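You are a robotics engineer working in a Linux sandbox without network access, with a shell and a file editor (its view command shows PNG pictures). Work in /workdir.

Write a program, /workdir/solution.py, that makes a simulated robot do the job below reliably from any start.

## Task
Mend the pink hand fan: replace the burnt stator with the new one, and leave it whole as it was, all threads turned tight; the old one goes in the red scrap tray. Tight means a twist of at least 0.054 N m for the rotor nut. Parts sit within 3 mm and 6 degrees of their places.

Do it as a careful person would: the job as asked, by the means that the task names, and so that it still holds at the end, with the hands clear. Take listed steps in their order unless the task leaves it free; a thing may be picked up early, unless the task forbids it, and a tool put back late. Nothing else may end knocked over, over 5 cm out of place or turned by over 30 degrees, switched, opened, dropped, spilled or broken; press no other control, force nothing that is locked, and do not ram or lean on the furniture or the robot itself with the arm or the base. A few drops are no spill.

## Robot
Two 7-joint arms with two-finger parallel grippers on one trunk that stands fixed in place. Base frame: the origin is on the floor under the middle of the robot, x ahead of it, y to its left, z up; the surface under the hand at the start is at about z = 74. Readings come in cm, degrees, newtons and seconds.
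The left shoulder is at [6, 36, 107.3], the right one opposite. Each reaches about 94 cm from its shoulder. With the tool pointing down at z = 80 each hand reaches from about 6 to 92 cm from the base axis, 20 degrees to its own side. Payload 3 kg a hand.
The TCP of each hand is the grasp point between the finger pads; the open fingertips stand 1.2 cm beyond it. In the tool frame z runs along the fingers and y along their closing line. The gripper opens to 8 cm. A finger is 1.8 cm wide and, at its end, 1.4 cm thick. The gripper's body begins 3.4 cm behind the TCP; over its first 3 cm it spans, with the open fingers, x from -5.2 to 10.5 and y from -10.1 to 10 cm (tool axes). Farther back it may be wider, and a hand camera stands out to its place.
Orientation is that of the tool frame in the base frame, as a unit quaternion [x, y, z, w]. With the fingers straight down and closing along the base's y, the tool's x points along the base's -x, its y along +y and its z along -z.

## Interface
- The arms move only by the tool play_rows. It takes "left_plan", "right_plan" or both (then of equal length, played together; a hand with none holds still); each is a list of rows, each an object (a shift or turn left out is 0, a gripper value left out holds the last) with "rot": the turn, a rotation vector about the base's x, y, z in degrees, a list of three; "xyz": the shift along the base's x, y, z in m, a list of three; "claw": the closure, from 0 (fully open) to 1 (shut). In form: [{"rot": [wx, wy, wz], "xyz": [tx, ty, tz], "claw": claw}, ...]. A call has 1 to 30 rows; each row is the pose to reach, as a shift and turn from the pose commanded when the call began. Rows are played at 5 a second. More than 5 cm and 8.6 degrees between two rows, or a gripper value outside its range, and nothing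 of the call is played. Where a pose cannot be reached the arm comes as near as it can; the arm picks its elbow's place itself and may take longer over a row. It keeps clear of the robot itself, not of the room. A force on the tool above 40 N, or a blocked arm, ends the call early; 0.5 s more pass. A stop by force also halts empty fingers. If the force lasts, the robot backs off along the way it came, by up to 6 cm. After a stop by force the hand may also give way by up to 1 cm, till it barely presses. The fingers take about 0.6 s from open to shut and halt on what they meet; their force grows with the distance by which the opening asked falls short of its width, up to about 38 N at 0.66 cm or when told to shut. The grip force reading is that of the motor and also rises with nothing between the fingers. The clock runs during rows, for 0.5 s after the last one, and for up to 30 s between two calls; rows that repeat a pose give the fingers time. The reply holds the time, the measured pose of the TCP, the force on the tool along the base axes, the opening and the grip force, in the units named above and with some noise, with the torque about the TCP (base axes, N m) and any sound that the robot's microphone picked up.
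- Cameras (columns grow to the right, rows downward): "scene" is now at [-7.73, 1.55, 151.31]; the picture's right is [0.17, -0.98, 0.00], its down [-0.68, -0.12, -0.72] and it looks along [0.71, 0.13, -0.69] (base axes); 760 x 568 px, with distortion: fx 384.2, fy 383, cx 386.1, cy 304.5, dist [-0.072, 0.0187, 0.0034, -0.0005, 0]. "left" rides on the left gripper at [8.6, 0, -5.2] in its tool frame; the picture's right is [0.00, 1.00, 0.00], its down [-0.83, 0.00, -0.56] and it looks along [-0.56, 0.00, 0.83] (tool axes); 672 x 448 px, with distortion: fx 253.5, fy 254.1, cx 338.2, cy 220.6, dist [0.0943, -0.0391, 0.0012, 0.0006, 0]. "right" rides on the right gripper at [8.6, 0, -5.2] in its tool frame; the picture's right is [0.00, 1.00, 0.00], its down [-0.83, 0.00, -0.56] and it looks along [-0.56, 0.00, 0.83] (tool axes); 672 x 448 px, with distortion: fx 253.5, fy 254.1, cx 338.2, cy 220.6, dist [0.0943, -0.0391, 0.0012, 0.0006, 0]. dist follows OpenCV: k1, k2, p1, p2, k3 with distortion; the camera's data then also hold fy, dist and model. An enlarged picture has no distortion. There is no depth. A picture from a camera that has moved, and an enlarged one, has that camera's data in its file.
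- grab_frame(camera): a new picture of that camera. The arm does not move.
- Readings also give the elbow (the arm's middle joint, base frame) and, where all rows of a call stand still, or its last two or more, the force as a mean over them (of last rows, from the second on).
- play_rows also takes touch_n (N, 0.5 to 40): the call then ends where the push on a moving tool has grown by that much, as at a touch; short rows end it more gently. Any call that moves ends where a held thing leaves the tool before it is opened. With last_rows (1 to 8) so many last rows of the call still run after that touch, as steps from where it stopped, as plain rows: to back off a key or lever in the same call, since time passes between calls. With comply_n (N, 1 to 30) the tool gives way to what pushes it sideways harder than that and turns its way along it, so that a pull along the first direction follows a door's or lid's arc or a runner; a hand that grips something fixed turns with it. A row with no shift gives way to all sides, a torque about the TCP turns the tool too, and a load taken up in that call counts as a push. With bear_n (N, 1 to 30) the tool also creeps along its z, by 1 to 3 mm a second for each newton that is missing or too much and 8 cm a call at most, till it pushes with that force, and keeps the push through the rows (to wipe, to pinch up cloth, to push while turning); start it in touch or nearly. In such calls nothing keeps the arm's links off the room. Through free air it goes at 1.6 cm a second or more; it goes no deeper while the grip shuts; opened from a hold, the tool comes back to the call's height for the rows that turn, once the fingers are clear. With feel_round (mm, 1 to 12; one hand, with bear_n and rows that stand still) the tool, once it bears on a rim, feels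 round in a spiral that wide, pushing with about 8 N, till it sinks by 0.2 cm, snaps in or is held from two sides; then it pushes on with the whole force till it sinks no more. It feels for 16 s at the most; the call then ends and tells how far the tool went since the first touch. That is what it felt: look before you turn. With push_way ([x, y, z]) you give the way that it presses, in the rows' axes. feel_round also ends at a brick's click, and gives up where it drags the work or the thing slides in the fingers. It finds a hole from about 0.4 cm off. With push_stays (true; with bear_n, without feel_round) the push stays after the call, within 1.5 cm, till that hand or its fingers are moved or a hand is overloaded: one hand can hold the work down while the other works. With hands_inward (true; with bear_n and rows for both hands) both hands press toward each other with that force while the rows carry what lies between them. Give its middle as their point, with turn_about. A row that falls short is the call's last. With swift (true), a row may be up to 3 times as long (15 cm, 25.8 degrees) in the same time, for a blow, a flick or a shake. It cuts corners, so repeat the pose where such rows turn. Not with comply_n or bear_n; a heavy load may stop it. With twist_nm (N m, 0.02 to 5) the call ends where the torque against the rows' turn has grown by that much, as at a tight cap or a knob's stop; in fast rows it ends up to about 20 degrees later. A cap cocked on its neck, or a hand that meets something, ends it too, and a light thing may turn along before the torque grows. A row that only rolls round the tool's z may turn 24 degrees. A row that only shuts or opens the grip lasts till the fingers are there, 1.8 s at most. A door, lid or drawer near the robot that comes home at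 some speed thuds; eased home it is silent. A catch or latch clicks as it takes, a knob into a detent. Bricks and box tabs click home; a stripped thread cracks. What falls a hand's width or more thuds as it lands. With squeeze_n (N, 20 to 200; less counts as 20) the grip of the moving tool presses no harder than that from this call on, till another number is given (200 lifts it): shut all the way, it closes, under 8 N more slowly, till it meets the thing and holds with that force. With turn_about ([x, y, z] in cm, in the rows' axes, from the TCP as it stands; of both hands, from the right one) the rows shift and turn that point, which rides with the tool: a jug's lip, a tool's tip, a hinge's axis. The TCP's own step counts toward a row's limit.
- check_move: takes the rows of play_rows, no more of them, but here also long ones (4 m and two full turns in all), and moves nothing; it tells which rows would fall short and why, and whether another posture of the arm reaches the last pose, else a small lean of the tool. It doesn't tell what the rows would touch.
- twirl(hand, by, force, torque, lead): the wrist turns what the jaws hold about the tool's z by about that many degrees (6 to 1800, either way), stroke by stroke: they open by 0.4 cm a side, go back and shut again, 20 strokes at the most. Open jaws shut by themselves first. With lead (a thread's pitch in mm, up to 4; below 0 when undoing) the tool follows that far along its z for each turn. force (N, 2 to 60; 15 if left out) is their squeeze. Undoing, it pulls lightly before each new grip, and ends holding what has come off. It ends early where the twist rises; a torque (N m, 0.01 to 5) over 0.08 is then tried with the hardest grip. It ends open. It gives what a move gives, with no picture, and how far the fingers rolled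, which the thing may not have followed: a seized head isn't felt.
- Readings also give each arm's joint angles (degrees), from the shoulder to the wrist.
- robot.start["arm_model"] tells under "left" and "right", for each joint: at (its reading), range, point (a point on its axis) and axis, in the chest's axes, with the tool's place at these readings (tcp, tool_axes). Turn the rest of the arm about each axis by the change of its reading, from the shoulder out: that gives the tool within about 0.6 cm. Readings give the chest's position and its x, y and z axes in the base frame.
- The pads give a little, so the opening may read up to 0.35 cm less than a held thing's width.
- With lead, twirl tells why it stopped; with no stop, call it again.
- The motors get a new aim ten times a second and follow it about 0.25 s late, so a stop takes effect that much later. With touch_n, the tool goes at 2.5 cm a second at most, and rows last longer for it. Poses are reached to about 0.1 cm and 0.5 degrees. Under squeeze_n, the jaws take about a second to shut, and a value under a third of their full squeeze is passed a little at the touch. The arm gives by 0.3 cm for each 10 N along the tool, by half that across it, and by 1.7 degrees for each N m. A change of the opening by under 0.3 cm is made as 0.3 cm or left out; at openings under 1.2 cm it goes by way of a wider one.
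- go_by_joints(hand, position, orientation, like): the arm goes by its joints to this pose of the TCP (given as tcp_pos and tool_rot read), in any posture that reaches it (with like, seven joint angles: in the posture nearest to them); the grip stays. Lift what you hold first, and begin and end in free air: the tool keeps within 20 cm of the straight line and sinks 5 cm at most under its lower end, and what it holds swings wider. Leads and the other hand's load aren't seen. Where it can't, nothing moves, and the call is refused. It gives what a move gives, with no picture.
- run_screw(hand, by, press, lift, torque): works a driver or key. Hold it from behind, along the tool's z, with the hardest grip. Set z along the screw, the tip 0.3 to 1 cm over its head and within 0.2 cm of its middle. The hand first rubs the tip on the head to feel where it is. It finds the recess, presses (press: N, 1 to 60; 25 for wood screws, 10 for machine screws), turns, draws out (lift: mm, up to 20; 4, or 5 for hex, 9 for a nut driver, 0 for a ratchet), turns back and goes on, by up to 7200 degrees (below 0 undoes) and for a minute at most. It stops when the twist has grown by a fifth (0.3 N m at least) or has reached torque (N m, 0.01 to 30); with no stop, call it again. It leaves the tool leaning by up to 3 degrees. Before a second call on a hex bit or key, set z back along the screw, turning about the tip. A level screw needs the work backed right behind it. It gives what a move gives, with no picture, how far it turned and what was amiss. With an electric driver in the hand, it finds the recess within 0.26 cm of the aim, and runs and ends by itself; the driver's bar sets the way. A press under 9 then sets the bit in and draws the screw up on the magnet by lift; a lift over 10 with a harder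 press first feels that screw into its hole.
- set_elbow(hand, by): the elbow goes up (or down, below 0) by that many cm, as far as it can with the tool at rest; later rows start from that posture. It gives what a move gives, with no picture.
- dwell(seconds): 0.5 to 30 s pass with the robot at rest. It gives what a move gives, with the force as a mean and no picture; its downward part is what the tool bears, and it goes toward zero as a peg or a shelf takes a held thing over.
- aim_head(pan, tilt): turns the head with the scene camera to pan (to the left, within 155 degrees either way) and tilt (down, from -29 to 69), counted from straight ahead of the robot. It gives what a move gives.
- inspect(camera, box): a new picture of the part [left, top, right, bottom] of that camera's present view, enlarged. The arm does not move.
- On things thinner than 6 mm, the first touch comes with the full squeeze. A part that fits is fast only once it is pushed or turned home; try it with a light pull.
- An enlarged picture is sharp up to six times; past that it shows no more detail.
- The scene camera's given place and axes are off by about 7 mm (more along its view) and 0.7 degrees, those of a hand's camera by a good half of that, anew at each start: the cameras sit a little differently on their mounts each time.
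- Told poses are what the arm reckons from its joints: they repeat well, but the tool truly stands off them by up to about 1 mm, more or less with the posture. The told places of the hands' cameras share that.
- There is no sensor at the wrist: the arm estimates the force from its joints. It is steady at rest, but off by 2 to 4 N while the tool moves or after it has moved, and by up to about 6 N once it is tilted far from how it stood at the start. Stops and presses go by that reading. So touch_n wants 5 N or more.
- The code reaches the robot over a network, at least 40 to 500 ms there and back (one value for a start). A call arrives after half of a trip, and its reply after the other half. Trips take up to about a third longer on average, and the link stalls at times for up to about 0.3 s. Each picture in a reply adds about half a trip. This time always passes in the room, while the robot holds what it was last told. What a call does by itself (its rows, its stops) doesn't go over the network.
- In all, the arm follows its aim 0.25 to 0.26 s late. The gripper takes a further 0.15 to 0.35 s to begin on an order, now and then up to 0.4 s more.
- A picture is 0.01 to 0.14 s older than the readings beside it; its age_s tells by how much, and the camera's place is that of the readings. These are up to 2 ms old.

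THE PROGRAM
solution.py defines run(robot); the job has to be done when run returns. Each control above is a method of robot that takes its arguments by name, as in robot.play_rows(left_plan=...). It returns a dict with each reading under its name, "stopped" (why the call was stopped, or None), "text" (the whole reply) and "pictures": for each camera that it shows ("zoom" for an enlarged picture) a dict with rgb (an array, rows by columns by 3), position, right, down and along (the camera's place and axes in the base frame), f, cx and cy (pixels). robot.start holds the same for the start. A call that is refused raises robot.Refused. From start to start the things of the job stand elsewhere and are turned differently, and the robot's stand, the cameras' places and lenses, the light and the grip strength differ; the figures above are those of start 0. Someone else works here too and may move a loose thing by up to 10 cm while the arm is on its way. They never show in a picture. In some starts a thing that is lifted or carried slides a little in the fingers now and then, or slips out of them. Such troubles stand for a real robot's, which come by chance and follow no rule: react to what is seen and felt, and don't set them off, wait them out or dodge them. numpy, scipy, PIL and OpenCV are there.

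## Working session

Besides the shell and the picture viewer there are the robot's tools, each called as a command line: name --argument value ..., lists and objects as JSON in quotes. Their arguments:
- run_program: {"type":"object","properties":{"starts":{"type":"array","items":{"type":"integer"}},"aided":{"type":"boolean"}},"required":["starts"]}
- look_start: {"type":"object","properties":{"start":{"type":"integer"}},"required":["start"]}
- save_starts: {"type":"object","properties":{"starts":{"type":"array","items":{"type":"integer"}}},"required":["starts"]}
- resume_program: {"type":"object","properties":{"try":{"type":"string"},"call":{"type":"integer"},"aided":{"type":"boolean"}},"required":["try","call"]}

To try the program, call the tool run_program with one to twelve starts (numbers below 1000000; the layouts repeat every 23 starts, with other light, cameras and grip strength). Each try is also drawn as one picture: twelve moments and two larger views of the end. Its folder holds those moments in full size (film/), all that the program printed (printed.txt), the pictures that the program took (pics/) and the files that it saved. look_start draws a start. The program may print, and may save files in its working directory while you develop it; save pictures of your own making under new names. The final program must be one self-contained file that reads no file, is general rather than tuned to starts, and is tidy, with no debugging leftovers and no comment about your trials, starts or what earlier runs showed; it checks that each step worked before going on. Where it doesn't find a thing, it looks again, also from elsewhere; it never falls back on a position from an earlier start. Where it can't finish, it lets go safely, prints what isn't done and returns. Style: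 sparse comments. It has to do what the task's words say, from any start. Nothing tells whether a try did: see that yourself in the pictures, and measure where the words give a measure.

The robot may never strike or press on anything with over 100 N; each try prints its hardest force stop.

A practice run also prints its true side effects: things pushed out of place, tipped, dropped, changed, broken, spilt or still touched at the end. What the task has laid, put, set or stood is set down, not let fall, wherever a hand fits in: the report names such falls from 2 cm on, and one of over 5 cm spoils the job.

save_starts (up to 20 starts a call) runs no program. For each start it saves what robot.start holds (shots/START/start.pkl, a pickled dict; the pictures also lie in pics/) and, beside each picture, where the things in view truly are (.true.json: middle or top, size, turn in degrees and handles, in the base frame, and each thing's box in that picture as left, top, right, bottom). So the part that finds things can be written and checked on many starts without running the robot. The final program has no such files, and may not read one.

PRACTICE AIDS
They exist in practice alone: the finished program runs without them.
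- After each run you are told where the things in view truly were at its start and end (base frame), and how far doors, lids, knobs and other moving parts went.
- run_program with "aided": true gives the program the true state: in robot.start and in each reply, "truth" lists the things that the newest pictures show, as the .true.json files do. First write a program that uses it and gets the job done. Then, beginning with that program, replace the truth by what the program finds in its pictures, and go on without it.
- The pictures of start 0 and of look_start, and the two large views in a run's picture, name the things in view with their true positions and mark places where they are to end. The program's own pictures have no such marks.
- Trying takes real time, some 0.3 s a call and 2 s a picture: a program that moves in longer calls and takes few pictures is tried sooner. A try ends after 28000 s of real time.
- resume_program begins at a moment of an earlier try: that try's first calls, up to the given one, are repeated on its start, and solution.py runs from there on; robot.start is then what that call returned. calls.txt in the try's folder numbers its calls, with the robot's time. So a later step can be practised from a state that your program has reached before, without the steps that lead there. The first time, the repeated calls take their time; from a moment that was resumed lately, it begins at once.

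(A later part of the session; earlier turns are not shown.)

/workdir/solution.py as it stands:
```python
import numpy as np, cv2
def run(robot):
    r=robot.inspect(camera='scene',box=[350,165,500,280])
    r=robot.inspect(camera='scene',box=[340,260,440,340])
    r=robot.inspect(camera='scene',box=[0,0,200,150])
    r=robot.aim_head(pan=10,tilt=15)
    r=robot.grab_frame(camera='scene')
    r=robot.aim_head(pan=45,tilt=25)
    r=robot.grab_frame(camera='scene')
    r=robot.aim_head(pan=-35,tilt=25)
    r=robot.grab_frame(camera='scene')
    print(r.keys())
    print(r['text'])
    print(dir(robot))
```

View /workdir/view/scenes0.png

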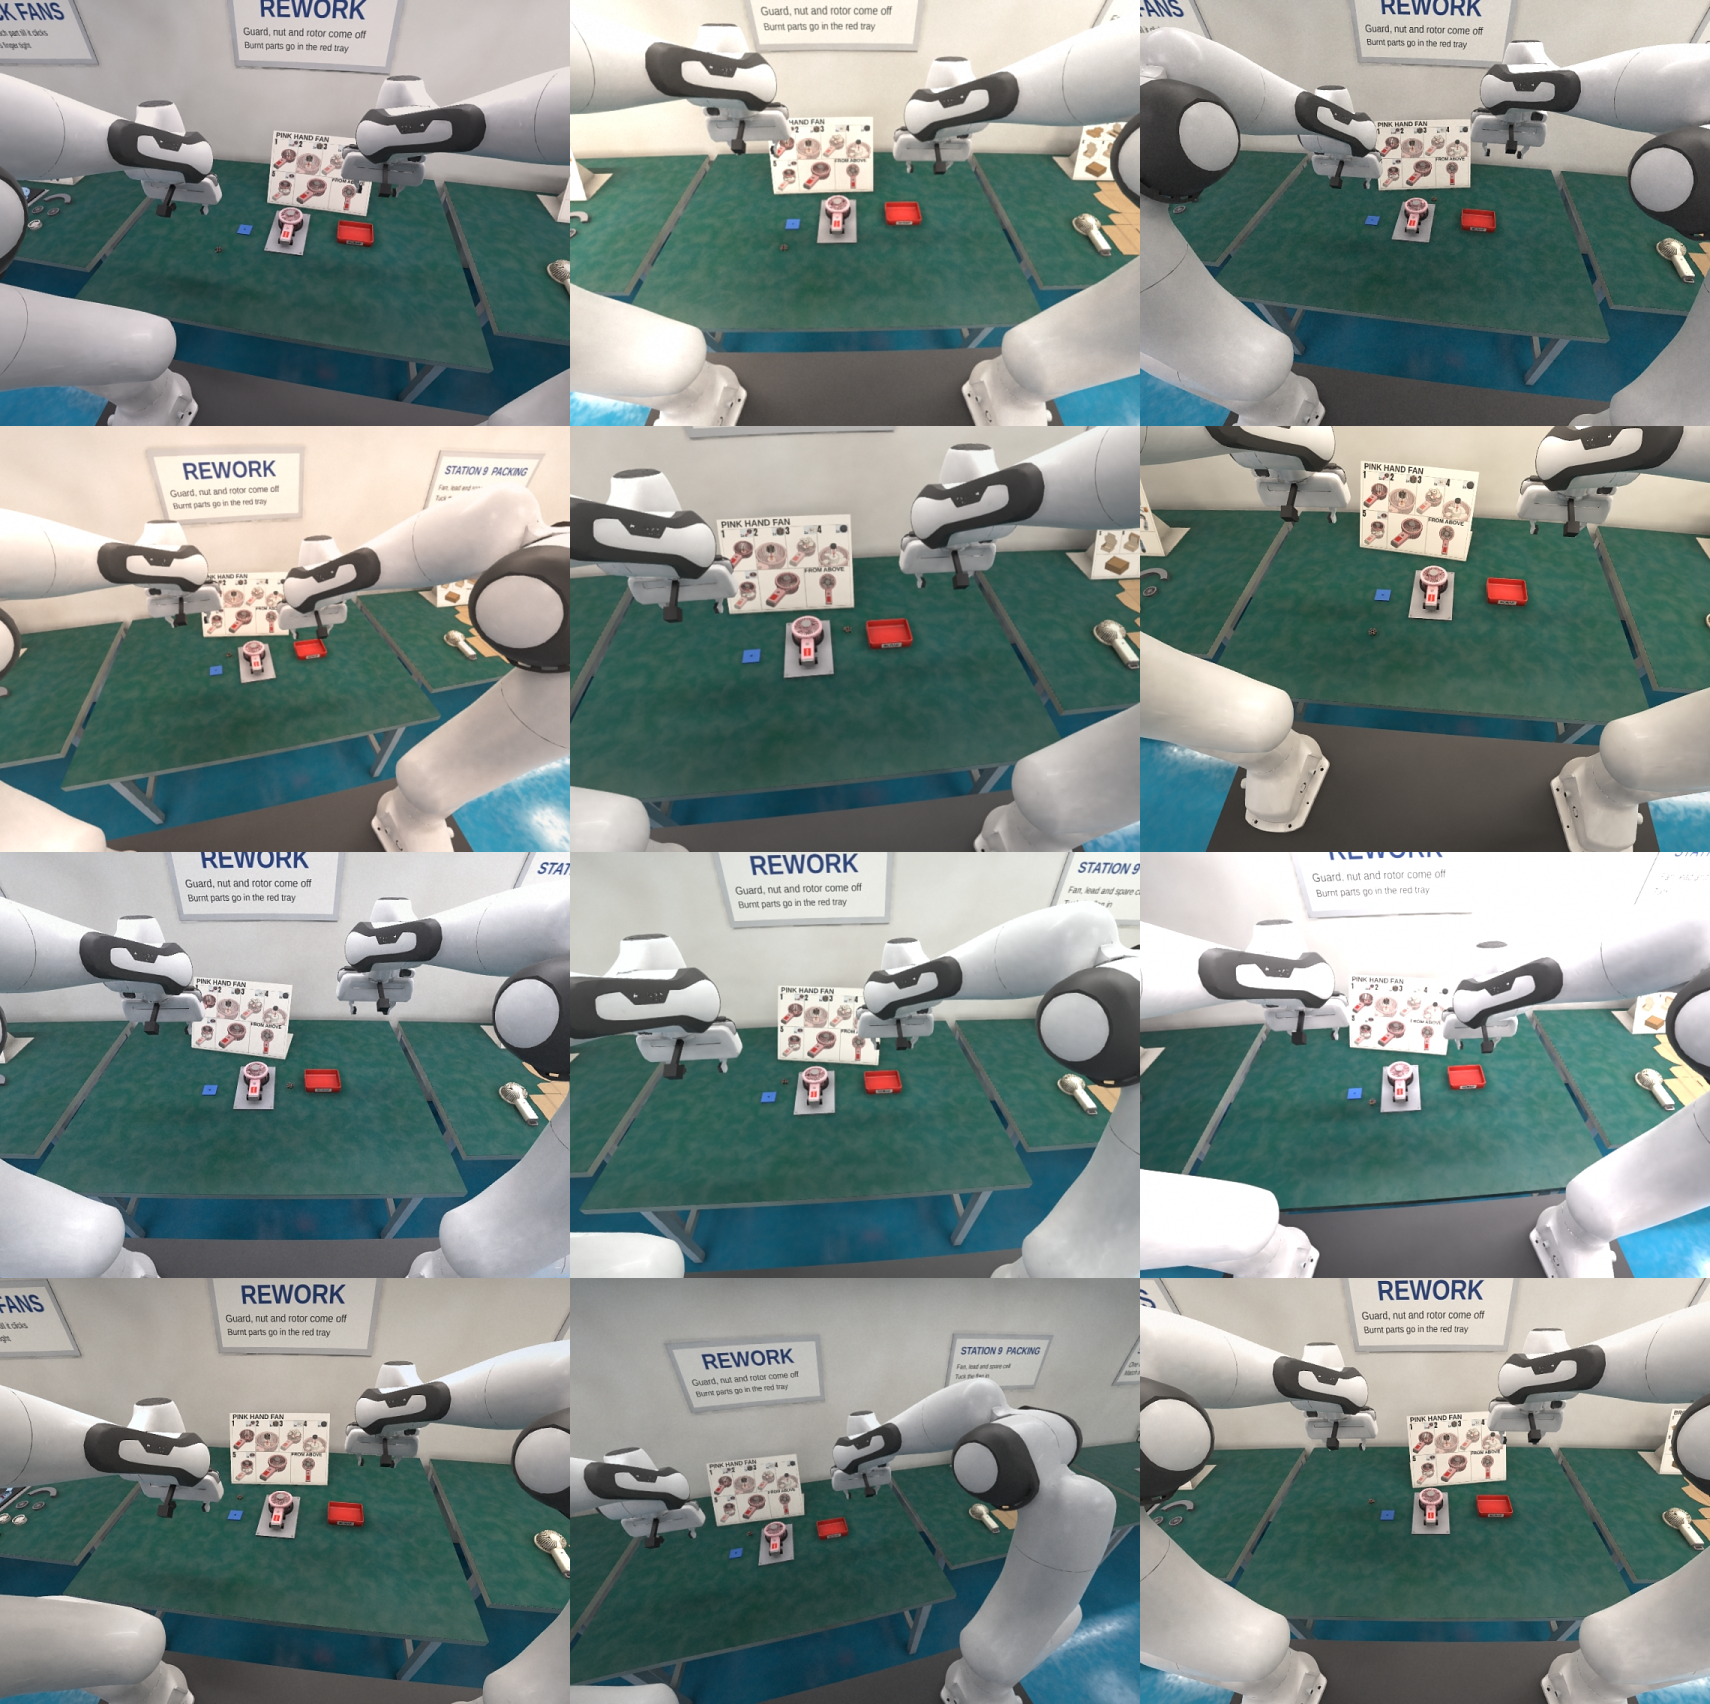

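run_program --starts '[0]' --aided true

```text
start 0: the program ran to its end; ended at 6 s after 9 calls; force stops 0; side effects: none; picture: runs/003_start0/film.png
truly, at the start (base frame, cm): new stator middle [55.9, 39.3, 74.6], turned -10.0 degrees; white rotor middle [74.2, 16.0, 77.8], turned -90.0 degrees; front guard middle [74.0, 16.0, 79.6], turned -90.0 degrees; rework scrap top [72.0, -9.0, 74.4], turned -90.0 degrees; red scrap tray middle [72.0, -9.0, 75.5], turned -90.0 degrees; spare part peg middle [68.0, 33.0, 74.6], turned -90.0 degrees; pink hand fan middle [69.9, 16.0, 77.2], turned -90.0 degrees
truly, at the end (base frame, cm): new stator middle [55.9, 39.3, 74.6], turned -10.0 degrees; white rotor middle [74.2, 16.0, 77.8], turned -90.0 degrees; front guard middle [74.0, 16.0, 79.6], turned -90.0 degrees; rework scrap top [72.0, -9.0, 74.4], turned -90.0 degrees; red scrap tray middle [72.0, -9.0, 75.5], turned -90.0 degrees; spare part peg middle [68.0, 33.0, 74.6], turned -90.0 degrees; pink hand fan middle [69.9, 16.0, 77.2], turned -90.0 degrees
dict_keys(['stopped', 'text', 'taken', 'truth', 'pictures'])
taken
['Refused', '__class__', '__delattr__', '__dict__', '__dir__', '__doc__', '__eq__', '__firstlineno__', '__format__', '__ge__', '__getattr__', '__getattribute__', '__getstate__', '__gt__', '__hash__', '__init__', '__init_subclass__', '__le__', '__lt__', '__module__', '__ne__', '__new__', '__reduce__', '__reduce_ex__', '__repr__', '__setattr__', '__sizeof__', '__static_attributes__', '__str__', '__subclasshook__', '__weakref__', '_answer', '_n', 'start']
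```

```bash
cd /workdir && ls -R runs/003_start0 | head -60; cat runs/003_start0/calls.txt; cat runs/003_start0/pics/001*.json
```

```text
runs/003_start0:
calls.txt
film
film.png
pics
printed.txt
solution.py

runs/003_start0/film:
00_0s.png
01_0s.png
02_2s.png
03_2s.png
04_2s.png
05_4s.png
06_4s.png
07_6s.png
08_6s.png
09_6s.png
10_6s.png
11_6s.png

runs/003_start0/pics:
000_left.json
000_left.png
000_right.json
000_right.png
000_scene.json
000_scene.png
001_zoom.json
001_zoom.png
002_zoom.json
002_zoom.png
003_zoom.json
003_zoom.png
005_scene.json
005_scene.png
007_scene.json
007_scene.png
009_scene.json
009_scene.png
1 0.1 s inspect
2 0.3 s inspect
3 0.5 s inspect
4 2.0 s aim_head
5 2.1 s grab_frame
6 3.7 s aim_head
7 3.8 s grab_frame
8 6.0 s aim_head
9 6.1 s grab_frame
{"position": [-7.73, 1.55, 151.31], "right": [0.175, -0.9846, 0.0], "down": [-0.6817, -0.1212, -0.7216], "along": [0.7104, 0.1263, -0.6924], "f": 1847.3, "cx": 188.8, "cy": 686.9, "age_s": 0.046}
```

View /workdir/runs/003_start0/pics/001_zoom.png

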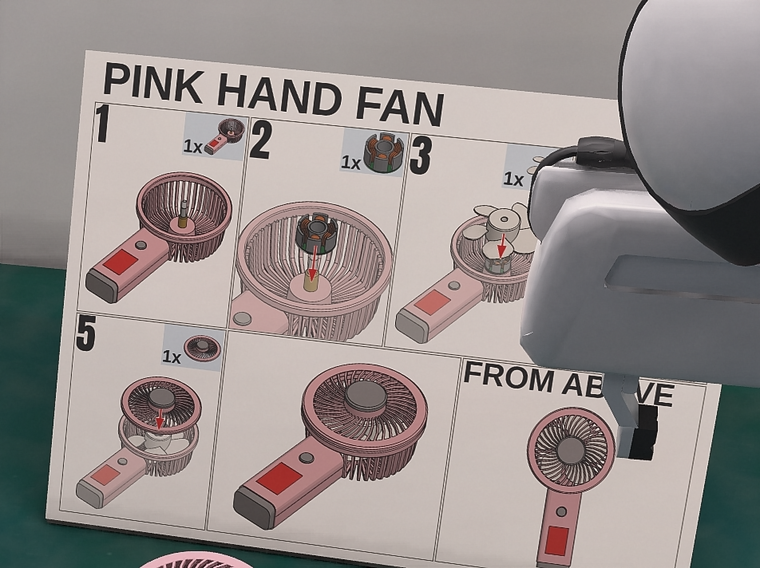

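View /workdir/runs/003_start0/pics/002_zoom.png

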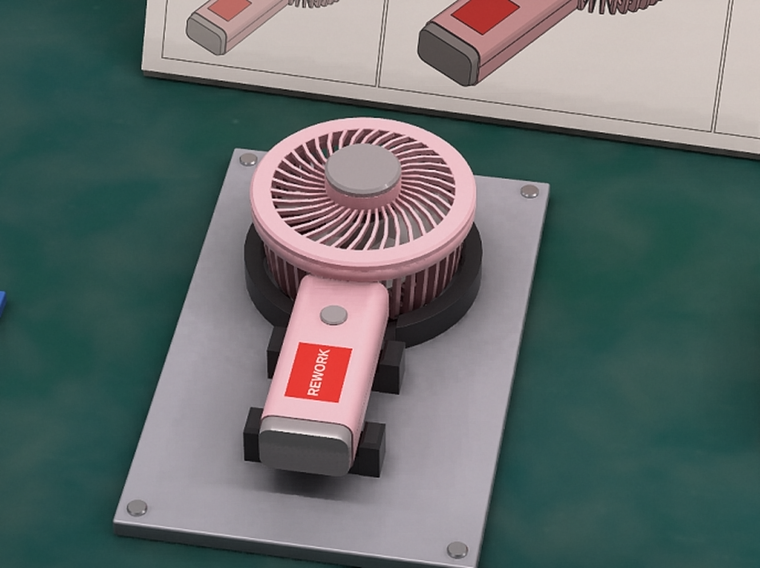

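View /workdir/runs/003_start0/pics/007_scene.png

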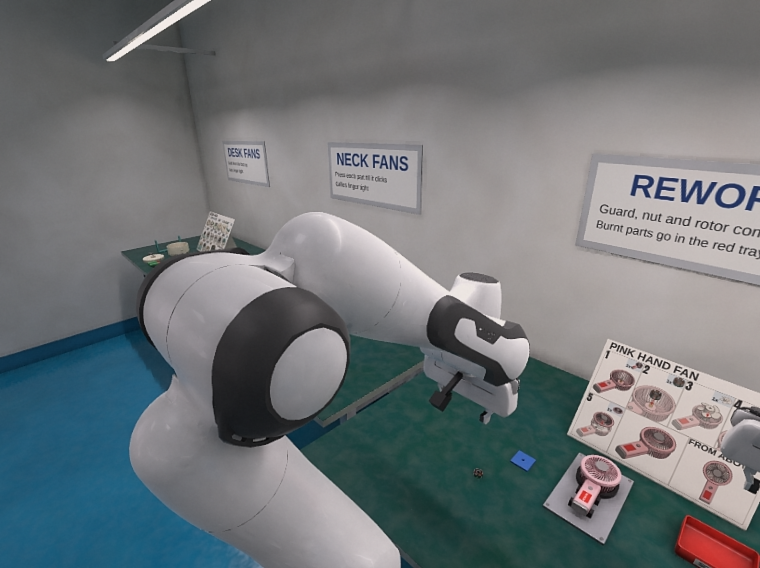

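View /workdir/runs/003_start0/film.png

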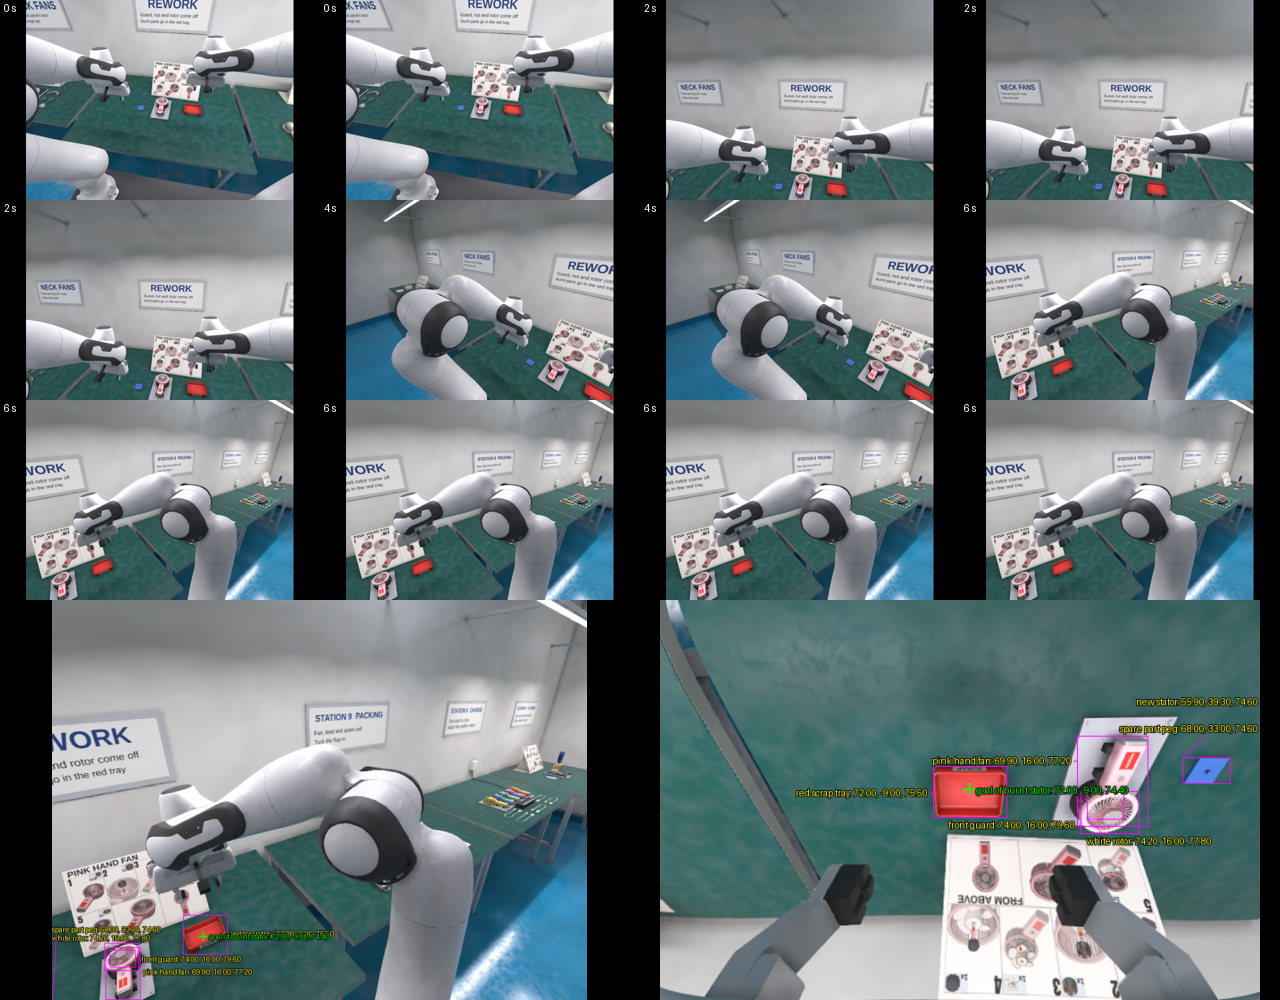

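```bash
cd /workdir && mkdir -p dev && cat > dev/base.py <<'EOF'
import json, pickle
import numpy as np, cv2
from scipy.spatial.transform import Rotation as Rot

DOWN = np.diag([-1.0, 1.0, -1.0])

def rz(deg):
    return Rot.from_euler('z', deg, degrees=True).as_matrix()

def tool(yaw=0.0, pitch=0.0):
    # pitch > 0 leans the fingers away from the camera's side
    return rz(yaw) @ Rot.from_euler('y', -pitch, degrees=True).as_matrix() @ DOWN

def brief(r, h):
    print('t=%.1f' % r['time'], h, 'pos', r[h+'_tcp_pos'], 'F', r[h+'_ft_force'], 'M', r[h+'_moment'], 'w', r[h+'_gripper_width'], 'g', r[h+'_grip_force'], 'stop', r['stopped'])
    extra = [l for l in r['text'].split('\n') if not l.startswith(('time', 'left_', 'right_', 'chest', 'head pan'))]
    if extra: print('    ', ' | '.join(extra))

class Arm:
    def __init__(self, robot, hand):
        self.robot, self.hand = robot, hand
        r = robot.start
        if 'time' not in r:
            r = robot.dwell(seconds=0.5)
        self.take(r)

    def take(self, r):
        self.r = r
        h = self.hand
        self.p = np.array(r[h + '_tcp_pos'], float)
        self.R = Rot.from_quat(r[h + '_tool_rot']).as_matrix()
        self.w = r[h + '_gripper_width']
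        self.F = np.array(r[h + '_ft_force'], float)
        self.M = np.array(r[h + '_moment'], float)
        return r

    def play(self, rows, quiet=False, **kw):
        r = self.take(self.robot.play_rows(**{self.hand + '_plan': rows}, **kw))
        if not quiet: brief(r, self.hand)
        return r

    def rows(self, d, w, step=4.0, turn=8.0, claw=None):
        d, w = np.array(d, float), np.array(w, float)
        n = max(1, int(np.ceil(max(np.linalg.norm(d) / step, np.linalg.norm(w) / turn))))
        out = [{'xyz': list(d * (i + 1) / n / 100), 'rot': list(w * (i + 1) / n)} for i in range(n)]
        if claw is not None:
            for o in out: o['claw'] = claw
        return out

    def by(self, d=(0, 0, 0), w=(0, 0, 0), step=4.0, turn=8.0, claw=None, hold=0, **kw):
        rows = self.rows(d, w, step, turn, claw)
        return self.play(rows + [rows[-1]] * hold, **kw)

    def go(self, p, R=None, claw=None, fine=False, **kw):
        R = self.R if R is None else R
        for k in range(3 if fine else 1):
            d = np.array(p, float) - self.p
            w = Rot.from_matrix(R @ self.R.T).as_rotvec(degrees=True)
            if k and np.linalg.norm(d) < 0.025 and np.linalg.norm(w) < 0.2: break
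            r = self.by(d, w, claw=claw, **kw)
        return r

    def grip(self, width, **kw):
        return self.play([{'claw': float(np.clip(1 - width / 8, 0, 1))}], **kw)

    def pic(self):
        return self.robot.grab_frame(camera=self.hand)

    def zoom(self, P, half):
        c = self.p + self.R @ np.array([8.6, 0, -5.2])
        A = self.R @ np.array([[0, 1, 0], [-0.828, 0, -0.561], [-0.561, 0, 0.828]]).T
        q = A.T @ (np.array(P, float) - c)
        u, v = 338.2 + 253.5 * q[0] / q[2], 220.6 + 254.1 * q[1] / q[2]
        s = 253.5 * half / q[2]
        box = [int(max(0, u - 1.5 * s)), int(max(0, v - s)), int(min(672, u + 1.5 * s)), int(min(448, v + s))]
        return self.robot.inspect(camera=self.hand, box=box)

def truth(r, name):
    for t in r['truth']['things'] if isinstance(r['truth'], dict) else r['truth']:
        if t['name'] == name: return t
EOF
cat > dev/e1.py <<'EOF'
def run(robot):
    L, R = Arm(robot, 'left'), Arm(robot, 'right')
    print(robot.start['truth'])
    R.go([50, -30, 107])
    robot.inspect(camera='scene', box=[420, 175, 500, 235])
    robot.inspect(camera='scene', box=[355, 210, 420, 270])
    G = np.array([74, 16, 80.6])
    L.go([56, 39.3, 81], tool(0), fine=True)
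    print(L.r['pictures'].keys())
    L.pic(); L.zoom([55.9, 39.3, 74.6], 2)
    L.go([66, 33, 83], tool(0))
    L.zoom([68, 33, 74.6], 3)
    L.go([70, 25, 95], tool(0))
    L.go(G + [0, 0, 6], tool(0), fine=True)
    L.pic(); L.zoom(G, 5.5)
    L.go(G + [6, 0, 6], tool(0, -20), fine=True)
    L.pic(); L.zoom(G, 5.5)
    L.go(G + [0, 0, 4], tool(-80), fine=True)
    L.pic(); L.zoom(G - [0, 0, 1], 5.5)
    L.go(G + [0, 8, 2], tool(-90), fine=True)
    r = L.pic(); L.zoom(G - [0, 0, 2], 4)
    print(r['truth'])
    L.go(G + [0, 0, 15], tool(0, 40), fine=True)
    r = L.pic()
    print(r['truth'])
EOF
cat dev/base.py dev/e1.py > solution.py
```

```text
(no output)
```

run_program --starts '[0]' --aided true

```text
start 0: the program ran to its end; ended at 32 s after 35 calls; force stops 0; side effects: none; picture: runs/004_start0/film.png
truly, at the start (base frame, cm): new stator middle [55.9, 39.3, 74.6], turned -10.0 degrees; white rotor middle [74.2, 16.0, 77.8], turned -90.0 degrees; front guard middle [74.0, 16.0, 79.6], turned -90.0 degrees; rework scrap top [72.0, -9.0, 74.4], turned -90.0 degrees; red scrap tray middle [72.0, -9.0, 75.5], turned -90.0 degrees; spare part peg middle [68.0, 33.0, 74.6], turned -90.0 degrees; pink hand fan middle [69.9, 16.0, 77.2], turned -90.0 degrees
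truly, at the end (base frame, cm): new stator middle [61.8, 41.3, 74.6], turned 0.0 degrees; white rotor middle [74.2, 16.0, 77.8], turned -90.0 degrees; front guard middle [74.0, 16.0, 79.6], turned -90.0 degrees; rework scrap top [72.0, -9.0, 74.4], turned -90.0 degrees; pink hand fan middle [69.9, 16.0, 77.2], turned -90.0 degrees; leaflet middle [94.7, 7.0, 87.3], turned -92.0 degrees; spare part peg middle [68.0, 33.0, 74.6], turned -90.0 degrees; red scrap tray middle [72.0, -9.0, 75.5], turned -90.0 degrees
2.4, 1.1], 'yaw': 0.0, 'tilt': 0, 'foot_top_z': [74.0, 75.1]}, {'name': 'white rotor', 'centre': [74.2, 16.0, 77.8], 'size': [7.1, 7.2, 2.0], 'yaw': -90.0, 'tilt': 0, 'foot_top_z': [76.8, 78.8]}, {'name': 'front guard', 'centre': [74.0, 16.0, 79.6], 'size': [9.2, 9.2, 2.0], 'yaw': -90.0, 'tilt': 0, 'foot_top_z': [78.6, 80.6]}, {'name': 'rework scrap', 'top': [72.0, -9.0, 74.4], 'size': [12.4, 9.4], 'yaw': -90.0}, {'name': 'pink hand fan', 'centre': [69.9, 16.0, 77.2], 'size': [9.2, 17.5, 4.8], 'yaw': -90.0, 'tilt': 0, 'foot_top_z': [74.8, 79.6]}, {'name': 'spare part peg', 'centre': [68.0, 33.0, 74.6], 'size': [5.0, 5.0, 1.2], 'yaw': -90.0, 'tilt': 0, 'foot_top_z': [74.0, 75.2]}, {'name': 'leaflet', 'centre': [94.7, 7.0, 87.3], 'size': [42.0, 19.3, 26.5], 'yaw': -92.0, 'tilt': 0, 'foot_top_z': [74.0, 100.5]}, {'name': 'red scrap tray', 'centre': [72.0, -9.0, 75.5], 'size': [13.0, 10.0, 3.0], 'yaw': -90.0, 'tilt': 0, 'foot_top_z': [74.0, 77.0]}]
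t=30.1 left pos [73.95, 15.97, 95.67] F [0.7, 0.1, -0.3] M [0.05, -0.08, -0.14] w 8.0 g 0.0 stop None
     left joints allow a turn about the tool's z of: [280.0, -150.0]
t=30.9 left pos [74.05, 15.97, 95.53] F [0.1, -0.4, 0.9] M [0.03, -0.06, -0.23] w 8.0 g 0.0 stop None
     left joints allow a turn about the tool's z of: [280.0, -150.0]
t=31.7 left pos [73.94, 15.96, 95.64] F [0.4, -0.3, 0.0] M [-0.03, -0.01, -0.11] w 8.0 g 0.0 stop None
     left joints allow a turn about the tool's z of: [280.0, -150.0]
[{'name': 'new stator', 'centre': [61.8, 41.3, 74.6], 'size': [2.4, 2.4, 1.1], 'yaw': 0.0, 'tilt': 0, 'foot_top_z': [74.0, 75.1]}, {'name': 'white rotor', 'centre': [74.2, 16.0, 77.8], 'size': [7.1, 7.2, 2.0], 'yaw': -90.0, 'tilt': 0, 'foot_top_z': [76.8, 78.8]}, {'name': 'front guard', 'centre': [74.0, 16.0, 79.6], 'size': [9.2, 9.2, 2.0], 'yaw': -90.0, 'tilt': 0, 'foot_top_z': [78.6, 80.6]}, {'name': 'rework scrap', 'top': [72.0, -9.0, 74.4], 'size': [12.4, 9.4], 'yaw': -90.0}, {'name': 'pink hand fan', 'centre': [69.9, 16.0, 77.2], 'size': [9.2, 17.5, 4.8], 'yaw': -90.0, 'tilt': 0, 'foot_top_z': [74.8, 79.6]}, {'name': 'leaflet', 'centre': [94.7, 7.0, 87.3], 'size': [42.0, 19.3, 26.5], 'yaw': -92.0, 'tilt': 0, 'foot_top_z': [74.0, 100.5]}, {'name': 'spare part peg', 'centre': [68.0, 33.0, 74.6], 'size': [5.0, 5.0, 1.2], 'yaw': -90.0, 'tilt': 0, 'foot_top_z': [74.0, 75.2]}, {'name': 'red scrap tray', 'centre': [72.0, -9.0, 75.5], 'size': [13.0, 10.0, 3.0], 'yaw': -90.0, 'tilt': 0, 'foot_top_z': [74.0, 77.0]}]
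```

```bash
cd /workdir && grep -v "^\[{" runs/004_start0/printed.txt | grep -v "joints allow"; ls runs/004_start0/pics/*.png; cat > dev/mont.py <<'EOF'
import sys, cv2, numpy as np, glob
# usage: mont.py out cols scale files...
out, cols, sc = sys.argv[1], int(sys.argv[2]), float(sys.argv[3])
ims=[]
for f in sys.argv[4:]:
    im=cv2.imread(f)
    im=cv2.resize(im,None,fx=sc,fy=sc,interpolation=cv2.INTER_AREA if sc<1 else cv2.INTER_CUBIC)
    lab='/'.join(f.split('/')[-3:]).replace('pics/','').replace('.png','')
    cv2.putText(im,lab,(3,14),cv2.FONT_HERSHEY_SIMPLEX,0.45,(0,0,0),3); cv2.putText(im,lab,(3,14),cv2.FONT_HERSHEY_SIMPLEX,0.45,(0,255,255),1)
    ims.append(im)
H=max(i.shape[0] for i in ims); W=max(i.shape[1] for i in ims)
ims=[cv2.copyMakeBorder(i,0,H-i.shape[0],0,W-i.shape[1],cv2.BORDER_CONSTANT) for i in ims]
while len(ims)%cols: ims.append(ims[0]*0)
cv2.imwrite(out,np.vstack([np.hstack(ims[r:r+cols]) for r in range(0,len(ims),cols)]))
EOF
python3 dev/mont.py view/a.png 2 1 $(ls runs/004_start0/pics/*zoom.png)
```

```text
t=1.8 right pos [49.97, -30.03, 107.02] F [0.1, -2.3, -1.1] M [0.28, -0.15, 0.17] w 8.0 g 0.1 stop None
t=4.2 left pos [55.97, 39.33, 81.03] F [0.4, 0.2, 0.8] M [-0.07, 0.11, -0.05] w 8.0 g 0.1 stop None
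t=5.0 left pos [55.96, 39.33, 81.0] F [0.3, 0.3, 0.5] M [-0.18, -0.03, -0.02] w 8.0 g 0.1 stop None
t=5.8 left pos [56.1, 39.25, 81.0] F [-0.1, 0.6, 0.5] M [-0.24, 0.07, -0.06] w 8.0 g 0.1 stop None
dict_keys([])
t=8.2 left pos [65.9, 33.11, 82.94] F [1.2, -0.8, 0.2] M [0.07, 0.2, 0.11] w 8.0 g 0.0 stop None
t=10.5 left pos [70.06, 24.96, 95.07] F [1.9, 0.4, 1.0] M [-0.13, 0.2, -0.06] w 8.0 g 0.1 stop None
t=12.1 left pos [74.03, 15.94, 86.55] F [-1.1, -1.1, 0.0] M [-0.03, -0.01, 0.01] w 8.0 g 0.1 stop None
t=13.0 left pos [74.0, 16.02, 86.52] F [-1.0, -0.9, -0.1] M [0.02, 0.0, 0.0] w 8.0 g 0.0 stop None
t=14.6 left pos [73.98, 16.03, 86.64] F [-0.1, -0.5, -0.7] M [-0.02, 0.01, 0.05] w 8.0 g 0.1 stop None
t=16.6 left pos [78.53, 15.94, 86.66] F [0.6, -1.4, 0.6] M [0.17, 0.23, -0.07] w 8.0 g 0.0 stop None
t=17.4 left pos [78.56, 15.94, 86.66] F [1.1, -0.9, 0.2] M [0.2, 0.19, -0.1] w 8.0 g 0.1 stop None
t=18.2 left pos [78.54, 15.95, 86.64] F [1.1, -0.9, 0.1] M [0.2, 0.17, -0.09] w 8.0 g 0.0 stop None
t=21.6 left pos [73.95, 16.02, 84.58] F [1.9, -0.7, 1.0] M [0.17, 0.17, 0.11] w 8.0 g 0.0 stop None
t=22.4 left pos [73.96, 16.01, 84.59] F [1.7, -1.0, 1.2] M [0.21, 0.16, 0.09] w 8.0 g 0.1 stop None
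t=23.3 left pos [74.04, 16.02, 84.71] F [0.9, -0.8, 0.7] M [0.14, 0.21, -0.08] w 8.0 g 0.1 stop None
t=24.8 left pos [74.0, 23.97, 82.54] F [0.8, -1.6, 1.4] M [0.16, 0.12, 0.0] w 8.0 g 0.0 stop None
t=25.6 left pos [73.94, 24.08, 82.55] F [-0.1, -1.2, 0.6] M [0.12, 0.07, 0.02] w 8.0 g 0.1 stop None
t=26.5 left pos [74.09, 24.0, 82.6] F [-0.5, -0.6, 0.6] M [0.0, -0.03, -0.06] w 8.0 g 0.1 stop None
t=30.1 left pos [73.95, 15.97, 95.67] F [0.7, 0.1, -0.3] M [0.05, -0.08, -0.14] w 8.0 g 0.0 stop None
t=30.9 left pos [74.05, 15.97, 95.53] F [0.1, -0.4, 0.9] M [0.03, -0.06, -0.23] w 8.0 g 0.0 stop None
t=31.7 left pos [73.94, 15.96, 95.64] F [0.4, -0.3, 0.0] M [-0.03, -0.01, -0.11] w 8.0 g 0.0 stop None
runs/004_start0/pics/000_left.png
runs/004_start0/pics/000_right.png
runs/004_start0/pics/000_scene.png
runs/004_start0/pics/002_zoom.png
runs/004_start0/pics/003_zoom.png
runs/004_start0/pics/008_left.png
runs/004_start0/pics/009_zoom.png
runs/004_start0/pics/011_zoom.png
runs/004_start0/pics/017_left.png
runs/004_start0/pics/018_zoom.png
runs/004_start0/pics/023_left.png
runs/004_start0/pics/024_zoom.png
runs/004_start0/pics/029_left.png
runs/004_start0/pics/030_zoom.png
runs/004_start0/pics/034_left.png
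runs/004_start0/pics/035_zoom.png
runs/004_start0/pics/040_left.png
```

View /workdir/view/a.png

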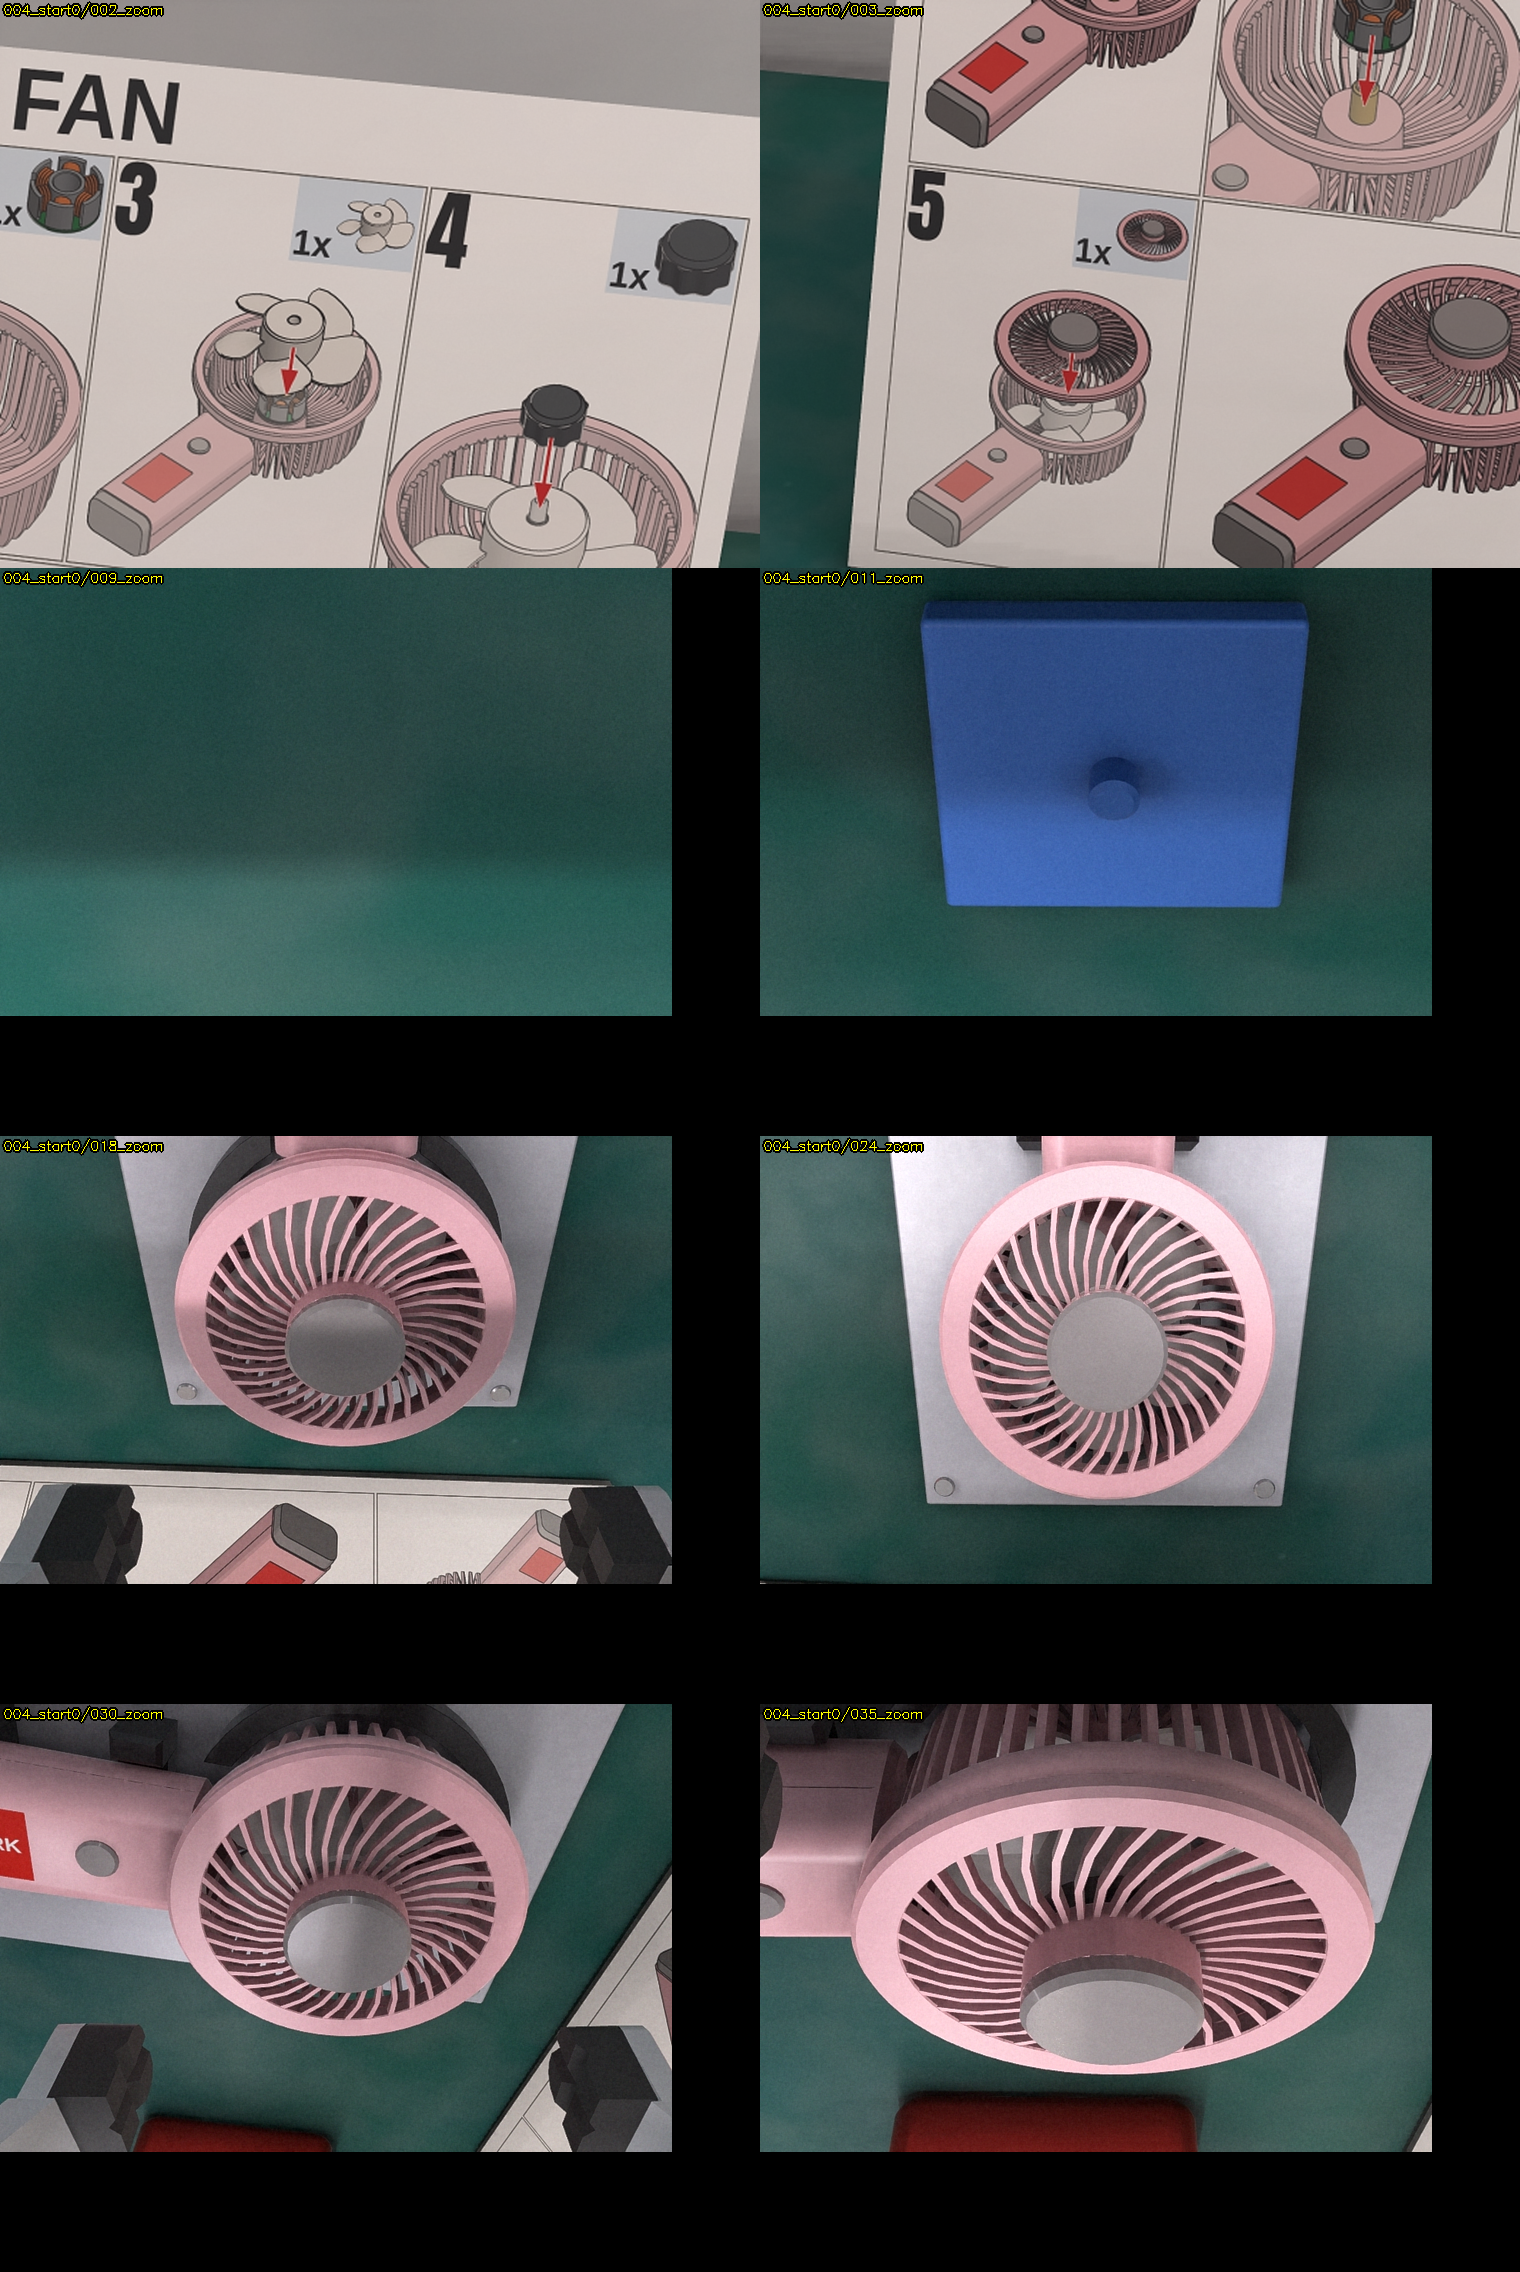

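```bash
cd /workdir && sed -i "s/if not l.startswith(('time', 'left_', 'right_', 'chest', 'head pan'))\]/if not l.startswith(('time', 'left_', 'right_', 'chest', 'head pan', 'left joints allow', 'right joints allow'))]/" dev/base.py && cat >> dev/base.py <<'EOF'

def tell(r, *skip):
    for t in r['truth']:
        if t['name'] not in ('leaflet', 'rework scrap', 'spare part peg', 'red scrap tray'):
            print('      T', t['name'], t.get('centre'), t['size'], t['yaw'], t.get('tilt'), t.get('foot_top_z'), {k: v for k, v in t.items() if k not in ('name', 'centre', 'size', 'yaw', 'tilt', 'foot_top_z')})
EOF
cat > dev/e2.py <<'EOF'
def run(robot):
    L, R = Arm(robot, 'left'), Arm(robot, 'right')
    R.go([50, -30, 107])
    G = np.array([74, 16, 80.6])
    L.go(G + [0, 0, 8], tool(0))
    L.zoom(L.p + L.R @ [0, 3.6, 0], 1.6)
    L.grip(0)
    L.zoom(L.p, 2)
    L.grip(4.5)
    L.go(G + [0, 0, 3], tool(0))
    L.go(G + [0, 0, 0.45], tool(0), step=1)
    L.zoom(G, 4)
    L.grip(0)
    tell(L.zoom(G, 4))
    for i in range(12):
        r = L.by([0, 0, 0.12], hold=2)
        tell(r)
    L.by([0, 0, 6], step=1)
    tell(L.pic())
    L.zoom(L.p, 5)
    L.go([58, 28, 88])
    tell(L.pic())
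    robot.inspect(camera='scene', box=[360, 270, 420, 315])
    L.go([58, 28, 79])
    L.by([0, 0, -3.5], step=0.3, touch_n=5)
    tell(L.pic())
    L.grip(5)
    L.by([0, 0, 12])
    L.go(G + [0, 0, 6], tool(0))
    tell(L.pic()); L.zoom(G - [0, 0, 2], 5)
    L.go(G + [0, 0, 2], tool(0))
    tell(L.pic()); L.zoom(G - [0, 0, 2], 2)
EOF
cat dev/base.py dev/e2.py > solution.py
```

```text
(no output)
```

run_program --starts '[0]' --aided true

```text
start 0: the program ran to its end; ended at 41 s after 40 calls; force stops 1, the hardest at 40 N; side effects: rework fan was pushed out of place; picture: runs/005_start0/film.png
truly, at the start (base frame, cm): new stator middle [55.9, 39.3, 74.6], turned -10.0 degrees; white rotor middle [74.2, 16.0, 77.8], turned -90.0 degrees; front guard middle [74.0, 16.0, 79.6], turned -90.0 degrees; rework scrap top [72.0, -9.0, 74.4], turned -90.0 degrees; red scrap tray middle [72.0, -9.0, 75.5], turned -90.0 degrees; spare part peg middle [68.0, 33.0, 74.6], turned -90.0 degrees; pink hand fan middle [69.9, 16.0, 77.2], turned -90.0 degrees
truly, at the end (base frame, cm): new stator middle [55.9, 39.3, 74.6], turned -10.0 degrees; white rotor middle [58.0, 28.1, 77.1], turned -89.0 degrees; front guard middle [57.7, 28.1, 78.9], turned -89.0 degrees; rework scrap top [72.0, -9.0, 74.4], turned -90.0 degrees; spare part peg middle [68.0, 33.0, 74.6], turned -90.0 degrees; leaflet middle [94.7, 7.0, 87.3], turned -92.0 degrees; pink hand fan middle [53.7, 28.1, 76.1], turned -89.0 degrees; red scrap tray middle [72.0, -9.0, 75.5], turned -90.0 degrees
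 84.1] [9.2, 17.5, 4.8] -89.0 1 [81.5, 86.6] {}
t=33.6 left pos [58.13, 28.08, 80.1] F [-0.5, -1.1, 2.7] M [0.1, 0.14, -0.13] w 3.0 g 38.3 stop stopped in row 3 (left hand): the force on the tool passed its limit at 40 N (the readings are from after the stop); the commanded pose is now the measured one
     stops so far: 1, the hardest at 40 N | stopped in row 3 (left hand): the force on the tool passed its limit at 40 N (the readings are from after the stop); the commanded pose is now the measured one
t=34.7 left pos [58.13, 28.08, 80.1] F [-0.1, -1.0, 2.0] M [0.1, 0.12, -0.13] w 3.0 g 37.9 stop stopped in row 2 (left hand): the force on the tool changed by as much as was asked; the commanded pose now lies on the row's line, as far along as the tool got
     stops so far: 1, the hardest at 40 N | stopped in row 2 (left hand): the force on the tool changed by as much as was asked; the commanded pose now lies on the row's line, as far along as the tool got
      T new stator [55.9, 39.3, 74.6] [2.4, 2.4, 1.1] -10.0 0 [74.0, 75.1] {}
      T white rotor [58.3, 28.1, 77.0] [7.1, 7.2, 2.0] -89.0 0 [76.0, 78.0] {}
      T front guard [58.1, 28.1, 78.8] [9.2, 9.2, 2.0] -89.0 0 [77.8, 79.8] {}
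      T pink hand fan [54.0, 28.1, 76.4] [9.2, 17.5, 4.8] -89.0 0 [74.0, 78.8] {}
t=35.9 left pos [58.16, 28.05, 80.17] F [0.2, -0.7, 3.3] M [0.07, 0.06, -0.11] w 4.99 g 0.0 stop None
     stops so far: 1, the hardest at 40 N
t=37.1 left pos [58.06, 28.02, 92.08] F [-0.6, -0.9, -0.8] M [0.0, 0.04, -0.21] w 5.01 g 0.0 stop None
     stops so far: 1, the hardest at 40 N
t=38.9 left pos [74.1, 16.02, 86.62] F [-1.2, 0.5, 1.0] M [-0.13, 0.05, -0.13] w 5.01 g 0.1 stop None
     stops so far: 1, the hardest at 40 N
      T new stator [55.9, 39.3, 74.6] [2.4, 2.4, 1.1] -10.0 0 [74.0, 75.1] {}
      T white rotor [58.0, 28.1, 77.1] [7.1, 7.2, 2.0] -89.0 5 [75.8, 78.4] {}
      T front guard [57.7, 28.1, 78.9] [9.2, 9.2, 2.0] -89.0 5 [77.5, 80.3] {}
      T pink hand fan [53.7, 28.1, 76.1] [9.2, 17.5, 4.8] -89.0 5 [73.0, 79.3] {}
t=40.3 left pos [73.96, 15.93, 82.7] F [0.6, 0.0, -0.5] M [-0.1, 0.16, -0.09] w 5.01 g 0.0 stop None
     stops so far: 1, the hardest at 40 N
      T new stator [55.9, 39.3, 74.6] [2.4, 2.4, 1.1] -10.0 0 [74.0, 75.1] {}
      T white rotor [58.0, 28.1, 77.1] [7.1, 7.2, 2.0] -89.0 5 [75.8, 78.4] {}
      T front guard [57.7, 28.1, 78.9] [9.2, 9.2, 2.0] -89.0 5 [77.5, 80.3] {}
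      T pink hand fan [53.7, 28.1, 76.1] [9.2, 17.5, 4.8] -89.0 5 [73.0, 79.3] {}
```

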